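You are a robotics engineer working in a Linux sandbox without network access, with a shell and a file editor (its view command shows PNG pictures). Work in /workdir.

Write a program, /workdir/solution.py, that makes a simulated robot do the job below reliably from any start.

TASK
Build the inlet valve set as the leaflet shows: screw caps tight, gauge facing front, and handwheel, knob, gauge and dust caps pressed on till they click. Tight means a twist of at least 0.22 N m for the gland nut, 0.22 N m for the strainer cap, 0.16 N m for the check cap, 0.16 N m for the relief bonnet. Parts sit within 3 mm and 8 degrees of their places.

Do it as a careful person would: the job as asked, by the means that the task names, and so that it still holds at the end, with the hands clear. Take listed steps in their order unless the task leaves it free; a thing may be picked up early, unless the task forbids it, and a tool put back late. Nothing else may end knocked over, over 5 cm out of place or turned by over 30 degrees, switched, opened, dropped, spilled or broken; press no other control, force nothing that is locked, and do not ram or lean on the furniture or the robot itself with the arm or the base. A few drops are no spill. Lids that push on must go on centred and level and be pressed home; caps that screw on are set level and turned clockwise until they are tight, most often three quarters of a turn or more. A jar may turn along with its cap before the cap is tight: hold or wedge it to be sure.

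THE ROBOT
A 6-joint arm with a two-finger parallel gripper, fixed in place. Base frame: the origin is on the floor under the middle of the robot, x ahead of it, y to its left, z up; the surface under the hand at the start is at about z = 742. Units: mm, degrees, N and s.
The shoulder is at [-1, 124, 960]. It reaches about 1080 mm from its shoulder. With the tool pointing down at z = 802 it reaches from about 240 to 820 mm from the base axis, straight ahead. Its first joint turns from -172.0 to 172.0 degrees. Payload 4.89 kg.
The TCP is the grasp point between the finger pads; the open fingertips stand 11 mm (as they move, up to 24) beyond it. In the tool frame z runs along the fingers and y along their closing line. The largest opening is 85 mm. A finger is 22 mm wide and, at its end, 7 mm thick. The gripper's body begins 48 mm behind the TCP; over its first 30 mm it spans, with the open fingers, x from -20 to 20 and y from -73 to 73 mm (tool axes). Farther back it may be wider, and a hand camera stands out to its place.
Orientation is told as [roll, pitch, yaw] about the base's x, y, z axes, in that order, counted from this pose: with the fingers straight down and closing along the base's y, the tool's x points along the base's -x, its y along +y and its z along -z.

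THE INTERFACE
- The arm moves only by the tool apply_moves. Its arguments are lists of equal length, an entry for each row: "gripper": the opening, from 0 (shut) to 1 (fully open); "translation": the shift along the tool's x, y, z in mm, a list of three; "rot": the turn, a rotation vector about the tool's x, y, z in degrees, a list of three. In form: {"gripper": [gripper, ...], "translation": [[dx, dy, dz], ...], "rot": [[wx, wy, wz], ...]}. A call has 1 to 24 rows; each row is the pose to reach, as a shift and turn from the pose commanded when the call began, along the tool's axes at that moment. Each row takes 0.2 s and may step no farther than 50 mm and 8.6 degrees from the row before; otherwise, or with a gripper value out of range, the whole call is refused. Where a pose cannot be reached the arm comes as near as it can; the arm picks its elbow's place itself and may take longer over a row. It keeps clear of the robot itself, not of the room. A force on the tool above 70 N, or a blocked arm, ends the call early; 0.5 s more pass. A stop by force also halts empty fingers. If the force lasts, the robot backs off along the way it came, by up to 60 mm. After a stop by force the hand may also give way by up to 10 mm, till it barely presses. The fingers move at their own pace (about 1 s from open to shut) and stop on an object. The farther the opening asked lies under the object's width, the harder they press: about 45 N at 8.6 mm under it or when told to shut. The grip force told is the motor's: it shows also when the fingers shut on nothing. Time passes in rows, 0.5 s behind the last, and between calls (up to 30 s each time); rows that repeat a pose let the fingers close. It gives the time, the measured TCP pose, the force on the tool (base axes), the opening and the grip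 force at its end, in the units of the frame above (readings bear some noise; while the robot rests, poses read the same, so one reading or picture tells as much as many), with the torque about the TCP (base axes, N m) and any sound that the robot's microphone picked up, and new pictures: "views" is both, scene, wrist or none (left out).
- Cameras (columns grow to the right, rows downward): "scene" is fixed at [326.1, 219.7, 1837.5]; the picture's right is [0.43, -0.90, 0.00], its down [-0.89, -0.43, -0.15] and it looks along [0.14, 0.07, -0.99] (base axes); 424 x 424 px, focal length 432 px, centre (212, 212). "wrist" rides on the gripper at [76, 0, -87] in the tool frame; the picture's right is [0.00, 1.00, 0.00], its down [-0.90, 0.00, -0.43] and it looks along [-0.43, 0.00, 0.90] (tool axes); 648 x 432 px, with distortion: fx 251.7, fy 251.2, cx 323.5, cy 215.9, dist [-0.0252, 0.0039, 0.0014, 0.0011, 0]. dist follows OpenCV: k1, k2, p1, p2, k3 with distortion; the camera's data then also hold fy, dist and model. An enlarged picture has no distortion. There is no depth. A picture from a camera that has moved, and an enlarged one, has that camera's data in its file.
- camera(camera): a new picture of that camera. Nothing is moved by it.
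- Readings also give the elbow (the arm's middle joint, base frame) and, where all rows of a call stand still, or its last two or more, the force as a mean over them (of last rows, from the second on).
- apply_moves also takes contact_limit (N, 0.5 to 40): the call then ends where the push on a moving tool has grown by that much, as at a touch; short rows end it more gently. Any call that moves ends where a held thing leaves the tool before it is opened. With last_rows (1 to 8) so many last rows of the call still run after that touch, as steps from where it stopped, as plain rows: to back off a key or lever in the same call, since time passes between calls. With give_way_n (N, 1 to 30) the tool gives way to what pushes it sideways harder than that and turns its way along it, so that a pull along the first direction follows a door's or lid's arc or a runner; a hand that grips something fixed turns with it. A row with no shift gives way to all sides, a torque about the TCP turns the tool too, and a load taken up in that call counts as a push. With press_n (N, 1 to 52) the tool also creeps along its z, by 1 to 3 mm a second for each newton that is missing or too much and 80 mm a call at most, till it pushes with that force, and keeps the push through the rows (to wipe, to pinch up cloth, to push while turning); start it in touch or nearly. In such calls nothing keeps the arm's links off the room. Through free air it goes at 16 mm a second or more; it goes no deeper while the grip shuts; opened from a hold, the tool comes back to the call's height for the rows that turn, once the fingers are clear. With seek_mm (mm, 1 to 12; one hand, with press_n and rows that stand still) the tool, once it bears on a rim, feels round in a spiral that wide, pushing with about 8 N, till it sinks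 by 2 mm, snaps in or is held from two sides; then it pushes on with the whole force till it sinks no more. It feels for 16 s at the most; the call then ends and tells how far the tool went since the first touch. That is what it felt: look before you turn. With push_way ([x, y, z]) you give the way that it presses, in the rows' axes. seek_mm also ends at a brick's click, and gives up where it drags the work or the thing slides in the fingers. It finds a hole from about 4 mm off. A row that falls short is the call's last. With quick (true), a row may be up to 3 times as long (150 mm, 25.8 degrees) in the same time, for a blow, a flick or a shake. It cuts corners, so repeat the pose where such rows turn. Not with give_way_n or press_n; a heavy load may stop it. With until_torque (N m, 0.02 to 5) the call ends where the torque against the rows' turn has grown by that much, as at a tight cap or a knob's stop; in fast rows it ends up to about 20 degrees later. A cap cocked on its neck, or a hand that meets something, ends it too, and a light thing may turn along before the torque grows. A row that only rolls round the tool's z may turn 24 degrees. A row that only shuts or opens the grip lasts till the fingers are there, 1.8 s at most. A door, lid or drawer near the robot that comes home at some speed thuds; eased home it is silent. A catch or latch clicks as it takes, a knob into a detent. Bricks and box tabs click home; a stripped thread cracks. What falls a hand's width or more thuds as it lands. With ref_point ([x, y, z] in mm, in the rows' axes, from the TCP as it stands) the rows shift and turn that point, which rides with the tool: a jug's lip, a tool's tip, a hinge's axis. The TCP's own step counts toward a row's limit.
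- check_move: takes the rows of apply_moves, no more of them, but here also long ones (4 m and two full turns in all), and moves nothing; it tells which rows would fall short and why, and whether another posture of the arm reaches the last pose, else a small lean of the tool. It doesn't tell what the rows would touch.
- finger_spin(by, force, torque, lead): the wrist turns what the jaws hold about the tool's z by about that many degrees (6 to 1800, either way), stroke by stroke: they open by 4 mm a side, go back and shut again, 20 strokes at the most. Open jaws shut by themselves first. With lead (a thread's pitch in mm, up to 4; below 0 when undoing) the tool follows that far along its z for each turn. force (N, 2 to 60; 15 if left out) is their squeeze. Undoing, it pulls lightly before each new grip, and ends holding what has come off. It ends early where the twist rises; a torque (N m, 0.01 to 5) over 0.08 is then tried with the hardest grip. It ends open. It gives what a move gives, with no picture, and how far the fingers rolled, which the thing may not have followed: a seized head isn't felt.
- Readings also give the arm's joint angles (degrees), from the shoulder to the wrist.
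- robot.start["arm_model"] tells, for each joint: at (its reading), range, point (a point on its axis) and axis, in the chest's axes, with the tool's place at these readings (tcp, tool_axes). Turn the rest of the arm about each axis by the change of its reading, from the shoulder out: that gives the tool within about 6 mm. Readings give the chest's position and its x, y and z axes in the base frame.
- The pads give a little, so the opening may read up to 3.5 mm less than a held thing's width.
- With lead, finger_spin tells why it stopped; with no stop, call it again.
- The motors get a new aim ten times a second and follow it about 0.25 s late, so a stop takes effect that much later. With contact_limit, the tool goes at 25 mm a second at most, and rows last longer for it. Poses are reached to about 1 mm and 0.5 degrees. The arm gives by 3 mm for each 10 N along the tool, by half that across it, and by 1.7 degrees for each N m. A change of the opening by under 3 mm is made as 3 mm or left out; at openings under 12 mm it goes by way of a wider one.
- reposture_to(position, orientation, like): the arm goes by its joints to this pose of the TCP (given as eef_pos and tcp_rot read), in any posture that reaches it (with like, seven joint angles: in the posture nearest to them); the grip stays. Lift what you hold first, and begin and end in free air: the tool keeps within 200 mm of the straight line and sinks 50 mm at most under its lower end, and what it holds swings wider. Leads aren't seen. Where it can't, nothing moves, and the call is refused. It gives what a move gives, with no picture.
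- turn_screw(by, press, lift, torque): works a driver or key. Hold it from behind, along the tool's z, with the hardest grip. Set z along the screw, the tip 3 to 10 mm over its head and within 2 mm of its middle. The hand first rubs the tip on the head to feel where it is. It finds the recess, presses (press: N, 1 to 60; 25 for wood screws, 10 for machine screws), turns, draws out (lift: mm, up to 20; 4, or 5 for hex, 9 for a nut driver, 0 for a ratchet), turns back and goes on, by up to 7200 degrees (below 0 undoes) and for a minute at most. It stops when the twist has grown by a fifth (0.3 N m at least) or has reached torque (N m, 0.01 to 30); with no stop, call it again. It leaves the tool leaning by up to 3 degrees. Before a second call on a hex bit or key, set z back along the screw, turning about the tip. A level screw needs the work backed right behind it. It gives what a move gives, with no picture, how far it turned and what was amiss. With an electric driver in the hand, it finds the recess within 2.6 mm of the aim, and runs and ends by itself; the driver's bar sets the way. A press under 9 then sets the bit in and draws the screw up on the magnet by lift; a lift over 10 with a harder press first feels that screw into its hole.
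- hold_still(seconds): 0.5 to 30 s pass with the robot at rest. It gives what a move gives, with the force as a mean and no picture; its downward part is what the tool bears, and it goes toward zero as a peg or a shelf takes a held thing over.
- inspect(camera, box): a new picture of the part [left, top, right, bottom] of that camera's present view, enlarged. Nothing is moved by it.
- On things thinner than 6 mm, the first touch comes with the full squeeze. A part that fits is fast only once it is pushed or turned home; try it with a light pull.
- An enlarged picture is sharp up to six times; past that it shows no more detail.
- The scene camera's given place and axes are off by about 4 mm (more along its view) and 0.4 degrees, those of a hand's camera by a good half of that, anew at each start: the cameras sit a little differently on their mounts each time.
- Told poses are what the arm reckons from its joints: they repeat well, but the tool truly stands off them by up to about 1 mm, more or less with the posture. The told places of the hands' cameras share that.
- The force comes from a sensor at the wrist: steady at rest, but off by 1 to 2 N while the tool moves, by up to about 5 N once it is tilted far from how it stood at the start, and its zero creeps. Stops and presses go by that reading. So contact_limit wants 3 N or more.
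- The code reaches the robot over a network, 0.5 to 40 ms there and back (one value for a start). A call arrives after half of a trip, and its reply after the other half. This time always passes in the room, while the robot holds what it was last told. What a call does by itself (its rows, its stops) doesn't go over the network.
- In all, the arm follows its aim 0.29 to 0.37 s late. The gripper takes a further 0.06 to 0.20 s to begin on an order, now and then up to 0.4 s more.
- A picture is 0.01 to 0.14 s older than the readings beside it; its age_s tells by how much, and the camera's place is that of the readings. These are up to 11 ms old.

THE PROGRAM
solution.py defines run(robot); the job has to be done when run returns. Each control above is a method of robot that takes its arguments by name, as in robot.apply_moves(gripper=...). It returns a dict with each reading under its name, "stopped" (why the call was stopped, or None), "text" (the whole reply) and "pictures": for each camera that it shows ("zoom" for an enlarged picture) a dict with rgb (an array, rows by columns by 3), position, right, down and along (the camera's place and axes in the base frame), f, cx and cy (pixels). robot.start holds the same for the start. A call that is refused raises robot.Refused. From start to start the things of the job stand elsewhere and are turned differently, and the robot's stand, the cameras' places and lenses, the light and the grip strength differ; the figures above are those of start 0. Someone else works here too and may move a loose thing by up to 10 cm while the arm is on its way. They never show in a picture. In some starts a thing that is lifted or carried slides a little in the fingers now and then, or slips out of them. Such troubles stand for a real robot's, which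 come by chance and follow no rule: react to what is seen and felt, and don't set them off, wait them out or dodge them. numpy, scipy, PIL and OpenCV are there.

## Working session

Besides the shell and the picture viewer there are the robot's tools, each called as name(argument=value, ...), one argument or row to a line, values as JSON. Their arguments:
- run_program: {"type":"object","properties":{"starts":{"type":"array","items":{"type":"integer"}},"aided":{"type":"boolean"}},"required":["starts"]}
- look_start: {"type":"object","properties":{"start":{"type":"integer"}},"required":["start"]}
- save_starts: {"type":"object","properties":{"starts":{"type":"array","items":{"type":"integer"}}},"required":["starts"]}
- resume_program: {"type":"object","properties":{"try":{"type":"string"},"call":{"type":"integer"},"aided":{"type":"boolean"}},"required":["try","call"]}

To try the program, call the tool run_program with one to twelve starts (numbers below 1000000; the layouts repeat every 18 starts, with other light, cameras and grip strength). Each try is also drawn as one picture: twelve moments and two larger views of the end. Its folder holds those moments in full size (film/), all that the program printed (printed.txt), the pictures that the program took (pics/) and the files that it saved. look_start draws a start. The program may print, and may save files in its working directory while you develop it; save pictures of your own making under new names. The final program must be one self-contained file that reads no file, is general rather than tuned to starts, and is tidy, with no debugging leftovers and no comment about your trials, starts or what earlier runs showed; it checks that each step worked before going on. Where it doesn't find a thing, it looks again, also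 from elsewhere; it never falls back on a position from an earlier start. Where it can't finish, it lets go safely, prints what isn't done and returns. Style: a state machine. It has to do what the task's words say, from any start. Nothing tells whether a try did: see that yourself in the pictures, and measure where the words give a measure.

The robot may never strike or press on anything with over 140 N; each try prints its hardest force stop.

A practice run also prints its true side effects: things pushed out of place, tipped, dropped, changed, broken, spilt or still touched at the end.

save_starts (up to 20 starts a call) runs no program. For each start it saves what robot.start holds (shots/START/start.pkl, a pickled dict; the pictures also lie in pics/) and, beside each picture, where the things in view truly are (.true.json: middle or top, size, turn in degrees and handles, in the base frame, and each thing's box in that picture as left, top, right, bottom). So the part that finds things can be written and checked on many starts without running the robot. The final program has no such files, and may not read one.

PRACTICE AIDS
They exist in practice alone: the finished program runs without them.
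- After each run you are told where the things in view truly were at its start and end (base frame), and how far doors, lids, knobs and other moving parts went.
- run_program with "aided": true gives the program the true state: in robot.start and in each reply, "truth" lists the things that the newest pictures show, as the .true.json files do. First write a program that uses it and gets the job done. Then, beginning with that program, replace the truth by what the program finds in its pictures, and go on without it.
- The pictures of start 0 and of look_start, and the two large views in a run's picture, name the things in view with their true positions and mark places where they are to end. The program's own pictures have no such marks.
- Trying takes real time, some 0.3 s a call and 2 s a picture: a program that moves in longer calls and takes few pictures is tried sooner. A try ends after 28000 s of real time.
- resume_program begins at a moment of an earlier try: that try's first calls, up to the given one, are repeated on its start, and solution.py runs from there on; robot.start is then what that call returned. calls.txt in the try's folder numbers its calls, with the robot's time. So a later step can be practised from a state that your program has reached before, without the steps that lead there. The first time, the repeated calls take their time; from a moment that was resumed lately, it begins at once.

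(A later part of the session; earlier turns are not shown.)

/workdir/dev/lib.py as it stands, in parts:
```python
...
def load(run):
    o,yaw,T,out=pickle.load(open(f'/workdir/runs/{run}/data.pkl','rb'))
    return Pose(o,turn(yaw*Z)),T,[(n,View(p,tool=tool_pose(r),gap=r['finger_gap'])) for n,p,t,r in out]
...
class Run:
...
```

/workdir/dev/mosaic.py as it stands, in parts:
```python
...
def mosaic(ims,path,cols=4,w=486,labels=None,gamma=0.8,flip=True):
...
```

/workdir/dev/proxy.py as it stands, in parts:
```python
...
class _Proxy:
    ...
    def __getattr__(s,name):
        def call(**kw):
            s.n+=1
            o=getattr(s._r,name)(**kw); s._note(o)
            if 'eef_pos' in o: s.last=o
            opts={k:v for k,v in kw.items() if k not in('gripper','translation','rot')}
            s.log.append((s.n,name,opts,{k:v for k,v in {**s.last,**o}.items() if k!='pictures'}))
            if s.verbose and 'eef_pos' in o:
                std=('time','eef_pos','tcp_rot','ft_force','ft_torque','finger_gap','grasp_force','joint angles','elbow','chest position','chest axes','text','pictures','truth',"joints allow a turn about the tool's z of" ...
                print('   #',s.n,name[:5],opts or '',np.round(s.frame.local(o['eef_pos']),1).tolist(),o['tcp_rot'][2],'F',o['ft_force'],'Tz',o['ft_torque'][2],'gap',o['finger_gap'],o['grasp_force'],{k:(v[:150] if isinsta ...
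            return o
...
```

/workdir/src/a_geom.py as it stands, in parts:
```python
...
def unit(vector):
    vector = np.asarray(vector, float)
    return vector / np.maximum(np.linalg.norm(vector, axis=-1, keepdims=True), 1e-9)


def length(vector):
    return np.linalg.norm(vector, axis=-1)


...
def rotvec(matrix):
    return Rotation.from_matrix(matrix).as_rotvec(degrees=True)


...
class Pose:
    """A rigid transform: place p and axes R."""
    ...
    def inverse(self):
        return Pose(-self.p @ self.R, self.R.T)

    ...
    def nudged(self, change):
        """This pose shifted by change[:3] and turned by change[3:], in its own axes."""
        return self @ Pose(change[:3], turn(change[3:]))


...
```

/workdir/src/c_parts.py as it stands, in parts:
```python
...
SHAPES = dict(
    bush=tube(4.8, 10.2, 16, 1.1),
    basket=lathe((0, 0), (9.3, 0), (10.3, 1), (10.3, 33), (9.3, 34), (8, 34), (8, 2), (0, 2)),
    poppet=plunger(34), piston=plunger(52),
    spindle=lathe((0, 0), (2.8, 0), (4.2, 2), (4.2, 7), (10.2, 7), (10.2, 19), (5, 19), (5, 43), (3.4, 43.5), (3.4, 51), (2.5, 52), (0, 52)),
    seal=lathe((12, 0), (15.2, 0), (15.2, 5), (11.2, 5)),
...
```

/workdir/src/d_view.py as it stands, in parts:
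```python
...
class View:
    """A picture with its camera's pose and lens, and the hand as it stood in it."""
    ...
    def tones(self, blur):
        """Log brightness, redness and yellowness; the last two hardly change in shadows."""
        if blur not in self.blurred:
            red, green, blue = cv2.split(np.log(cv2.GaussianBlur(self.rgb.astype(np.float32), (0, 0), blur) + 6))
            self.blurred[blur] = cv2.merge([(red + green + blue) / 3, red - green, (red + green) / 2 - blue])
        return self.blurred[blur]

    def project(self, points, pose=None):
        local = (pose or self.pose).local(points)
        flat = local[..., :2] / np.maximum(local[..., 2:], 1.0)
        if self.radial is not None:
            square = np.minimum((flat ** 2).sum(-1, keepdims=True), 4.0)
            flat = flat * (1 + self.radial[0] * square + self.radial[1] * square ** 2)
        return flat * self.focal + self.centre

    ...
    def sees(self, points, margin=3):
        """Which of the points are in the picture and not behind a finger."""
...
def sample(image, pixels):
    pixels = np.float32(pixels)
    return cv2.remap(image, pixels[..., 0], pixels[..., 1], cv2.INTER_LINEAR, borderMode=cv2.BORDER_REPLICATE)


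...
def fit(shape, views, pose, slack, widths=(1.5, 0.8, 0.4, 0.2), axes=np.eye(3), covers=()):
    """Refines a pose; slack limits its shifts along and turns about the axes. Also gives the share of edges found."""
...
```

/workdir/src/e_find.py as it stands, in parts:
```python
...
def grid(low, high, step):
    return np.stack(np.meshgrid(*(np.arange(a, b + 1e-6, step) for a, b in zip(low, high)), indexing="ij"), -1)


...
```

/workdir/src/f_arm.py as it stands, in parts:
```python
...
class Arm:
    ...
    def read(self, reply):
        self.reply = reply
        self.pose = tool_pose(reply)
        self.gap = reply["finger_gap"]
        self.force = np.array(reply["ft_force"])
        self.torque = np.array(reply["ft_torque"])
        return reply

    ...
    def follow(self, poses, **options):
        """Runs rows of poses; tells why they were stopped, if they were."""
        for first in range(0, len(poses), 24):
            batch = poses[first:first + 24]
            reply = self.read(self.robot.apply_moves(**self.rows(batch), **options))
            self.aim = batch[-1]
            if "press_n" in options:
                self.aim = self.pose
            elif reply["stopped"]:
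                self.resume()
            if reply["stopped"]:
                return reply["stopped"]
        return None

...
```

```bash
cd /workdir; for d in runs/011*; do echo $d; grep -v "^$" $d/printed.txt | sed "s/\['seat.*//" | cut -c1-200; done
```

```text
runs/011_start18
cal [0.37, -0.51, 0.58, 0.0, 0.0, -0.04, 1.45, 0.04, 1.4, -0.16, -0.07, -0.15] 0.54 -1.78 [ 0.3 -0.5 -1.2]
True 607 True 530 True 594 True 676 True 681 ['strainer cap', 'relief bonnet', 'check spring', 'relief piston', 'tap spindle', 'spring collar', 'strainer basket', 'fibre seal', 'test knob', 'tap handw
runs/011_start20
cal [-0.01, 0.05, 0.65, 0.0, 0.0, -0.12, 1.55, 2.45, 0.54, -0.18, -0.08, -0.09] 0.59 -0.26 [-0.3  0.   0.4]
True 539 True 452 True 514 True 584 True 595 ['tap spindle', 'fibre seal', 'check poppet', 'relief piston', 'spring collar', 'pressure gauge', 'gland nut', 'relief bonnet', 'test knob', 'tap handwheel
runs/011_start22
cal [-0.07, -0.23, -1.68, 0.0, 0.0, 0.02, 3.72, 2.16, -1.82, 0.17, -0.08, 0.01] 0.57 1.17 [-0.  -0.2 -0.5]
True 692 True 600 True 643 True 745 True 765 ['check spring', 'fibre seal', 'strainer cap', 'strainer basket', 'seat bush', 'relief piston', 'gland nut', 'relief bonnet', 'spring collar', 'check poppe
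runs/011_start26
cal [-0.72, -0.15, -3.79, 0.0, 0.0, 0.09, 0.65, 1.39, -4.26, 0.01, 0.14, 0.15] 0.58 3.68 [-0.5 -0.2 -0.1]
True 541 True 464 True 535 True 604 True 606 ['relief spring', 'gland nut', 'test knob', 'check cap', 'strainer cap', 'fibre seal', 'relief piston', 'spring collar', 'relief bonnet', 'seat bush', 'str
runs/011_start29
cal [0.27, 0.62, -3.72, 0.0, 0.0, -0.23, -0.86, 2.27, -5.38, 0.16, -0.14, -0.22] 0.52 2.81 [-0.4  0.6 -0.9]
True 619 True 498 True 519 True 619 True 661 ['fibre seal', 'gland nut', 'tap handwheel', 'strainer cap', 'relief piston', 'check cap', 'tap spindle', 'check spring', 'strainer basket', 'relief bonnet
runs/011_start30
cal [0.38, -0.39, -2.3, 0.0, 0.0, -0.1, 0.51, 0.97, -2.24, 0.16, -0.07, 0.31] 0.57 1.29 [ 0.1 -0.4 -1. ]
True 630 True 527 True 565 True 662 True 690 ['relief piston', 'check cap', 'strainer basket', 'check poppet', 'seat bush', 'fibre seal', 'check spring', 'strainer cap', 'relief bonnet', 'test knob', 
a pose is out of reach check poppet True
runs/011_start31
cal [-0.01, 0.14, -2.43, 0.0, 0.0, 0.07, -0.21, -1.36, -5.68, -0.07, 0.04, 0.11] 0.59 2.52 [0.2 0.1 0.1]
True 599 True 492 True 528 True 617 True 647 ['gland nut', 'relief spring', 'relief bonnet', 'strainer cap', 'seat bush', 'strainer basket', 'check cap', 'tap spindle', 'check poppet', 'fibre seal', '
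runs/011_start32
cal [-0.45, -0.43, 1.29, 0.0, 0.0, 0.31, 0.77, -0.35, 0.97, -0.07, 0.03, 0.08] 0.5 -1.1 [ 0.4 -0.4  0.2]
True 715 True 593 True 602 True 719 True 767 ['check spring', 'tap handwheel', 'test knob', 'relief spring', 'fibre seal', 'gland nut', 'strainer cap', 'tap spindle', 'strainer basket', 'check cap', '
runs/011_start33
cal [-0.77, -0.3, -0.45, 0.0, 0.0, 0.17, -0.71, -2.68, -3.12, 0.19, -0.15, -0.14] 0.55 0.04 [-0.3 -0.3 -0.4]
True 605 True 529 True 596 True 677 True 681 ['strainer basket', 'relief bonnet', 'relief spring', 'check cap', 'check poppet', 'fibre seal', 'tap handwheel', 'spring collar', 'test knob', 'gland nut'
runs/011_start34
cal [-0.6, -0.43, -3.36, 0.0, 0.0, 0.07, 0.16, -1.35, -2.68, -0.28, -0.17, -0.1] 0.59 2.65 [-0.4 -0.4 -0.7]
True 670 True 577 True 619 True 718 True 739 ['strainer basket', 'check poppet', 'strainer cap', 'check spring', 'gland nut', 'check cap', 'test knob', 'tap handwheel', 'seat bush', 'tap spindle', 're
```

```bash
cd /workdir && cat >> dev/lib.py <<'E'
STARTS=(18,20,22,26,29,30,31,32,33,34)
KIND={'seat bush':'bush','strainer basket':'basket','check poppet':'poppet','relief piston':'piston','tap spindle':'spindle','check spring':'cspring','relief spring':'rspring','spring collar':'collar','gland nut':'nut','strainer cap':'scap','check cap':'ccap','relief bonnet':'bonnet','tap handwheel':'wheel','test knob':'knob','pressure gauge':'gauge','dust cap':'dust','fibre seal':'seal'}
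def thaw(d):
    v=View.__new__(View); v.__dict__.update(d); v.rgb=cv2.imdecode(d['rgb'],1); v.blurred={}
    for k in('told','pose','tool'): setattr(v,k,Pose(*d[k]))
    return v
def data(i,kind):
    notes=pickle.load(open(f'/workdir/runs/011_start{i}/log.pkl','rb'))[1]
    return [(d and thaw(d),e) for k,d,e in notes if k==kind]
E
cat > /tmp/c.py <<'E'
from dev.lib import *
R=Run('011_start30')
for n,k,o,r in R.log:
    if k=='apply_moves' and abs(r['eef_pos'][0]-60)<120: print(n,r['time'],r['eef_pos'],r['joint angles'],r['text'][:r['text'].index('time:')][:200])
print(R.log[-1][3].keys())
S=data(31,'survey'); 
mosaic([v.rgb for v,e in S]+[data(22,'survey')[0][0].rgb],'/tmp/m.png',cols=2,w=800,gamma=.7)
E
./py /tmp/c.py
```

```text
31 42.2 [174.8, 544.4, 1069.4] [64.4, 7.5, 0.0, 92.8, 100.2, 90.5, 7.0] 
100 111.7 [131.1, 533.2, 889.7] [68.1, 15.1, 0.0, 112.4, 127.4, 90.3, 10.5] 
108 119.8 [160.7, 743.0, 889.2] [72.2, 40.6, 0.0, 72.1, 112.6, 90.6, 14.4] 
112 124.0 [87.8, 652.6, 889.1] [75.9, 28.7, 0.0, 92.2, 120.8, 90.6, 18.2] 
114 126.4 [91.4, 477.2, 889.2] [70.2, 7.8, 0.0, 121.8, 129.5, 90.6, 12.5] 
116 128.5 [-0.6, 535.7, 888.4] [82.3, 15.4, 0.0, 112.2, 127.4, 90.5, 24.6] 
dict_keys(['stopped', 'text', 'time', 'eef_pos', 'tcp_rot', 'ft_force', 'mean force', 'ft_torque', 'finger_gap', 'grasp_force', 'joint angles', 'elbow', "joints allow a turn about the tool's z of", 'chest position', 'chest axes', 'truth', '6.34 times; it has an f, cx and cy of its own'])
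```

View /tmp/m.png

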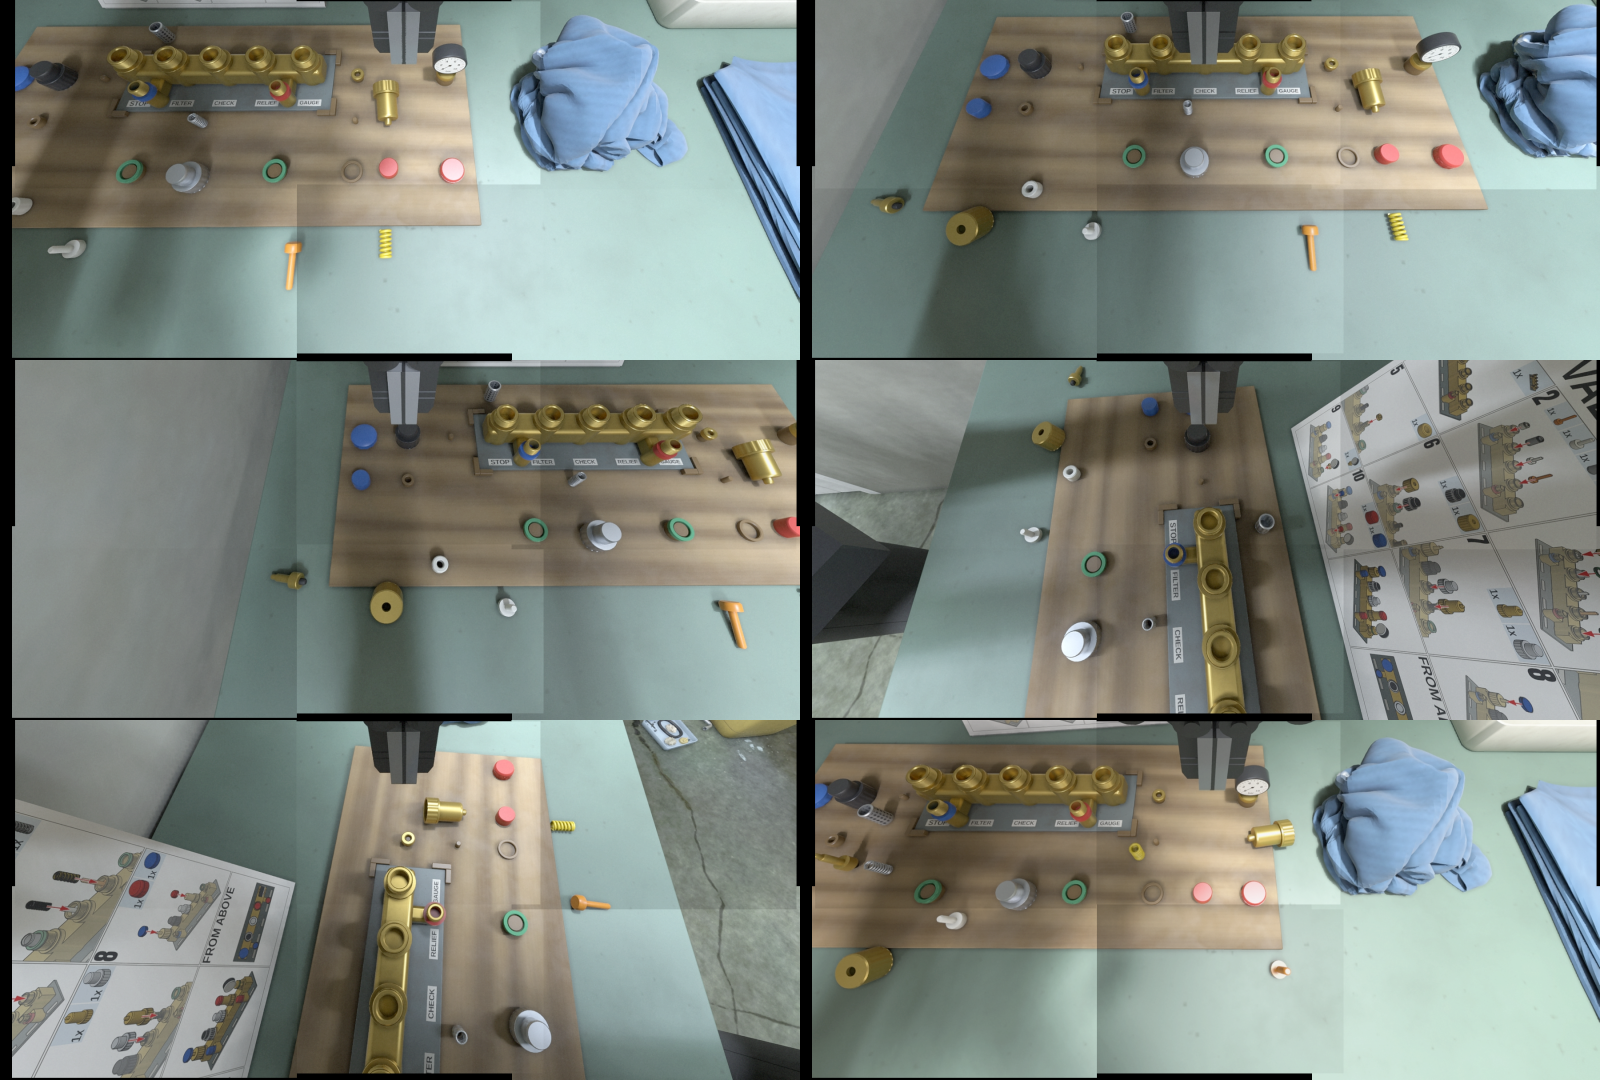

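```bash
cd /workdir && cat > /tmp/c.py <<'E'
from dev.lib import *
import matplotlib; matplotlib.use('Agg'); import matplotlib.pyplot as plt
out=[]; C={}
for i in STARTS:
    cl=data(i,'close'); S=data(i,'survey'); B=Pose(*S[0][1])
    def med(views,pts): return np.median(np.vstack([sample(v.tones(.8),v.project(pts)[None])[0][v.sees(pts)] for v in views]),0)
    V=[v for v,e in S]
    wood=med(V,B(grid((-370,-60,0),(370,80,0),10).reshape(-1,3))); tab=med(V,B(grid((-370,-200,-12),(370,-90,-12),10).reshape(-1,3))); pl=med(V,B(grid((-70,115,4),(70,125,4),3).reshape(-1,3)))
    print(i,'wood',wood,'table',tab-wood,'plate',pl-wood)
    cast=wood[1:]-[.2,.35]
    for v in V:
        for n,pts in(('wood',B(grid((-370,-60,0),(370,80,0),37).reshape(-1,3))),('table',B(grid((-470,-200,-12),(470,-90,-12),37).reshape(-1,3)))):
            C.setdefault(n,[]).append(sample(v.tones(.8),v.project(pts)[None])[0][v.sees(pts,30)][:,1:]-cast)
    for (v1,(t,_)),(v2,_) in zip(cl[::2],cl[1::2]):
        k=KIND[t['name']]; sh=SHAPES[k]
        if t['tilt'] not in(0,180): continue
        p,s=fit(sh,[v1,v2],Pose(np.array(t['centre'])-sh.middle,B.R),[3,3,3,0,0,0]); out.append((i,k,p.p,s))
        for v in V+[v1,v2]:
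            if not v.sees(p(sh.skin)).all(): continue
            m=np.zeros(v.rgb.shape[:2],np.uint8)
            for h in sh.hulls: cv2.fillConvexPoly(m,cv2.convexHull(np.int32(v.project(p(h)))),1)
            px=v.tones(.8)[cv2.erode(m,np.ones((3,3)))>0][:,1:]-cast
            C.setdefault(k,[]).append(px[np.random.randint(len(px),size=12)])
fig,ax=plt.subplots(1,2,figsize=(15,7.5))
cm=plt.get_cmap('tab20')
for j,(k,c) in enumerate(C.items()):
    c=np.vstack(c); print(k,np.percentile(c,[10,50,90],axis=0).T.tolist().__repr__()[:0],np.percentile(c,[10,50,90],axis=0).T.ravel(),'share',np.round([o[3] for o in out if o[1]==k],2))
    for a in ax: a.scatter(*c[np.random.randint(len(c),size=400)].T,s=5,color=cm(j),label=k)
ax[0].legend(markerscale=3,fontsize=8); ax[1].set_xlim(-.4,.5); ax[1].set_ylim(-.3,1.1); plt.tight_layout(); plt.savefig('/tmp/m.png',dpi=90)
E
./py /tmp/c.py
```

```text
Traceback (most recent call last):
  File "/tmp/c.py", line 2, in <module>
    import matplotlib; matplotlib.use('Agg'); import matplotlib.pyplot as plt
    ^^^^^^^^^^^^^^^^^
ModuleNotFoundError: No module named 'matplotlib'
```

```bash
cd /workdir && python3 - <<'E'
s=open('/tmp/c.py').read()
s=s.replace("import matplotlib; matplotlib.use('Agg'); import matplotlib.pyplot as plt\n","")
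s=s[:s.index("fig,ax=")]+'''
for k,c in C.items():
    c=np.vstack(c); print(k,np.percentile(c,[10,50,90],axis=0).T.ravel(),'share',np.round(np.percentile([o[3] for o in out if o[1]==k] or [0],[0,50,100]),2))
'''
open('/tmp/c.py','w').write(s)
E
./py /tmp/c.py
```

```text
18 wood [4.56 0.16 0.29] table [ 0.3  -0.32 -0.35] plate [-0.17 -0.22 -0.35]
20 wood [4.55 0.18 0.36] table [ 0.3  -0.32 -0.34] plate [-0.13 -0.23 -0.37]
22 wood [4.4  0.17 0.34] table [ 0.36 -0.32 -0.35] plate [-0.14 -0.23 -0.36]
26 wood [4.57 0.14 0.26] table [ 0.33 -0.31 -0.33] plate [-0.23 -0.22 -0.34]
29 wood [4.54 0.18 0.35] table [ 0.39 -0.32 -0.34] plate [-0.09 -0.23 -0.37]
30 wood [4.46 0.1  0.27] table [ 0.37 -0.32 -0.35] plate [-0.15 -0.24 -0.37]
31 wood [4.47 0.12 0.27] table [ 0.27 -0.32 -0.34] plate [-0.22 -0.23 -0.36]
32 wood [4.68 0.17 0.31] table [ 0.36 -0.31 -0.34] plate [-0.1  -0.23 -0.36]
33 wood [4.59 0.18 0.38] table [ 0.31 -0.32 -0.35] plate [-0.19 -0.23 -0.36]
34 wood [4.58 0.19 0.37] table [ 0.31 -0.31 -0.35] plate [-0.12 -0.24 -0.36]
wood [0.17 0.2  0.23 0.28 0.35 0.48] share [0. 0. 0.]
table [-0.15 -0.12 -0.09 -0.01  0.01  0.08] share [0. 0. 0.]
gauge [-0.03  0.04  0.3  -0.03  0.06  0.88] share [0.4  0.41 0.46]
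knob [0.15 0.71 1.2  0.09 0.39 0.75] share [0.54 0.58 0.62]
collar [0.1  0.22 0.3  0.31 0.79 0.99] share [0.3  0.35 0.36]
rspring [0.09 0.16 0.24 0.71 1.22 1.56] share [0.38 0.4  0.45]
seal [-0.62 -0.45  0.23  0.01  0.14  0.48] share [0.32 0.35 0.37]
ccap [-0.    0.01  0.11 -0.05 -0.01  0.16] share [0.34 0.36 0.42]
basket [-0.03  0.03  0.12 -0.08  0.03  0.19] share [0.54 0.57 0.59]
cspring [ 0.01  0.03  0.09 -0.02  0.04  0.15] share [0.47 0.54 0.6 ]
nut [0.11 0.22 0.31 0.59 0.86 1.05] share [0.35 0.38 0.47]
poppet [0.02 0.04 0.07 0.03 0.08 0.15] share [0.46 0.53 0.57]
scap [ 0.01  0.05  0.15 -0.01  0.06  0.2 ] share [0.35 0.38 0.41]
wheel [-0.48 -0.42 -0.28 -0.89 -0.81 -0.61] share [0.5  0.55 0.61]
bush [0.02 0.04 0.07 0.02 0.09 0.16] share [0.4  0.47 0.59]
piston [0.22 0.48 0.58 0.34 0.97 1.43] share [0.62 0.63 0.65]
spindle [0.15 0.26 0.32 0.72 0.99 1.22] share [0.49 0.51 0.53]
```

```bash
cd /workdir && cat > /tmp/c.py <<'E'
from dev.lib import *
# plane sweep: height map of body surroundings from many views of one start
i=32; S=data(i,'survey'); B=Pose(*S[0][1]); V=[v for v,e in S]
m=np.r_[(V[0].told.inverse()@V[0].pose).p,rotvec(V[0].told.R.T@V[0].pose.R)]
for v,e in data(i,'cal'): v.pose=v.told.nudged(m); V.append(v)
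def line_energy(fix,a,bs,zs):
    E=np.zeros((len(zs),len(bs)));N=E+1e-6
    for v in V:
        P=np.zeros((len(zs),len(bs),len(a),3)); P[...,fix]=a; P[...,1-fix]=bs[None,:,None]; P[...,2]=zs[:,None,None]
        P=P.reshape(-1,len(a),3); uv=v.project(B(P)); al=unit(v.project(B(P+np.eye(3)[fix]))-uv); n=al[...,::-1]*[1,-1]; t=v.tones(.8)
        g=length(sample(t,uv+.7*n)-sample(t,uv-.7*n)); ok=v.sees(B(P),25)
        E+=(ok*g/(g+.12)).sum(1).reshape(E.shape); N+=ok.sum(1).reshape(E.shape)
    E/=N; pk=(E==ndimage.maximum_filter(E,(13,9)))&(E>.6*E.max())
    return ' '.join('(%.1f,z%.1f):%.2f'%(bs[j],zs[k],E[k,j]) for k,j in zip(*np.nonzero(pk)))
print('along x',line_energy(0,np.r_[-42:-24:2,24:42:2],np.arange(85,205,.5),np.arange(-2,50,.5)))
print('along y',line_energy(1,np.r_[146:165:2],np.arange(140,180,.5),np.arange(-2,50,.5)))
print('block x',line_energy(0,np.r_[146:168:2],np.arange(80,100,.5),np.arange(-2,20,.5)))
print('block y',line_energy(1,np.r_[92:112:2],np.arange(160,180,.5),np.arange(-2,20,.5)))
g=grid((-520,-260,0),(560,300,0),.7)[:,::-1,0].transpose(1,0,2)
im=np.where((g[...,:1]>100),sample(V[0].rgb,V[0].project(B(g))),sample(V[2].rgb,V[2].project(B(g)))).copy()
for x in range(-500,560,50): cv2.line(im,(int((x+520)/.7),0),(int((x+520)/.7),900),(255,255,0) if x%100==0 else (120,120,0))
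for y in range(-250,300,50): cv2.line(im,(0,int((300-y)/.7)),(1600,int((300-y)/.7)),(255,255,0) if y%100==0 else (120,120,0))
cv2.imwrite('/tmp/m.png',im[...,::-1])
E
./py /tmp/c.py
```

```text
along x (140.5,z3.0):0.49 (92.5,z3.5):0.54 (192.5,z6.0):0.60 (136.5,z9.5):0.60 (135.0,z15.0):0.59 (175.5,z16.5):0.51 (189.5,z24.5):0.42 (175.0,z25.0):0.51 (141.0,z30.0):0.55 (138.5,z36.5):0.57 (173.5,z38.0):0.69 (141.0,z39.5):0.58 (137.0,z46.5):0.59
along y (164.5,z4.0):0.45 (158.5,z4.5):0.39 (152.0,z7.5):0.38 (147.5,z14.5):0.36 (155.5,z18.0):0.48 (143.5,z18.5):0.34 (151.0,z25.0):0.45 (145.5,z30.0):0.43 (153.5,z45.0):0.51 (140.0,z46.5):0.47 (146.0,z49.5):0.45
block x (84.5,z1.0):0.55 (93.0,z5.0):0.65 (84.5,z6.5):0.56 (92.5,z19.0):0.43 (86.0,z19.5):0.45
block y (165.5,z8.0):0.71
```

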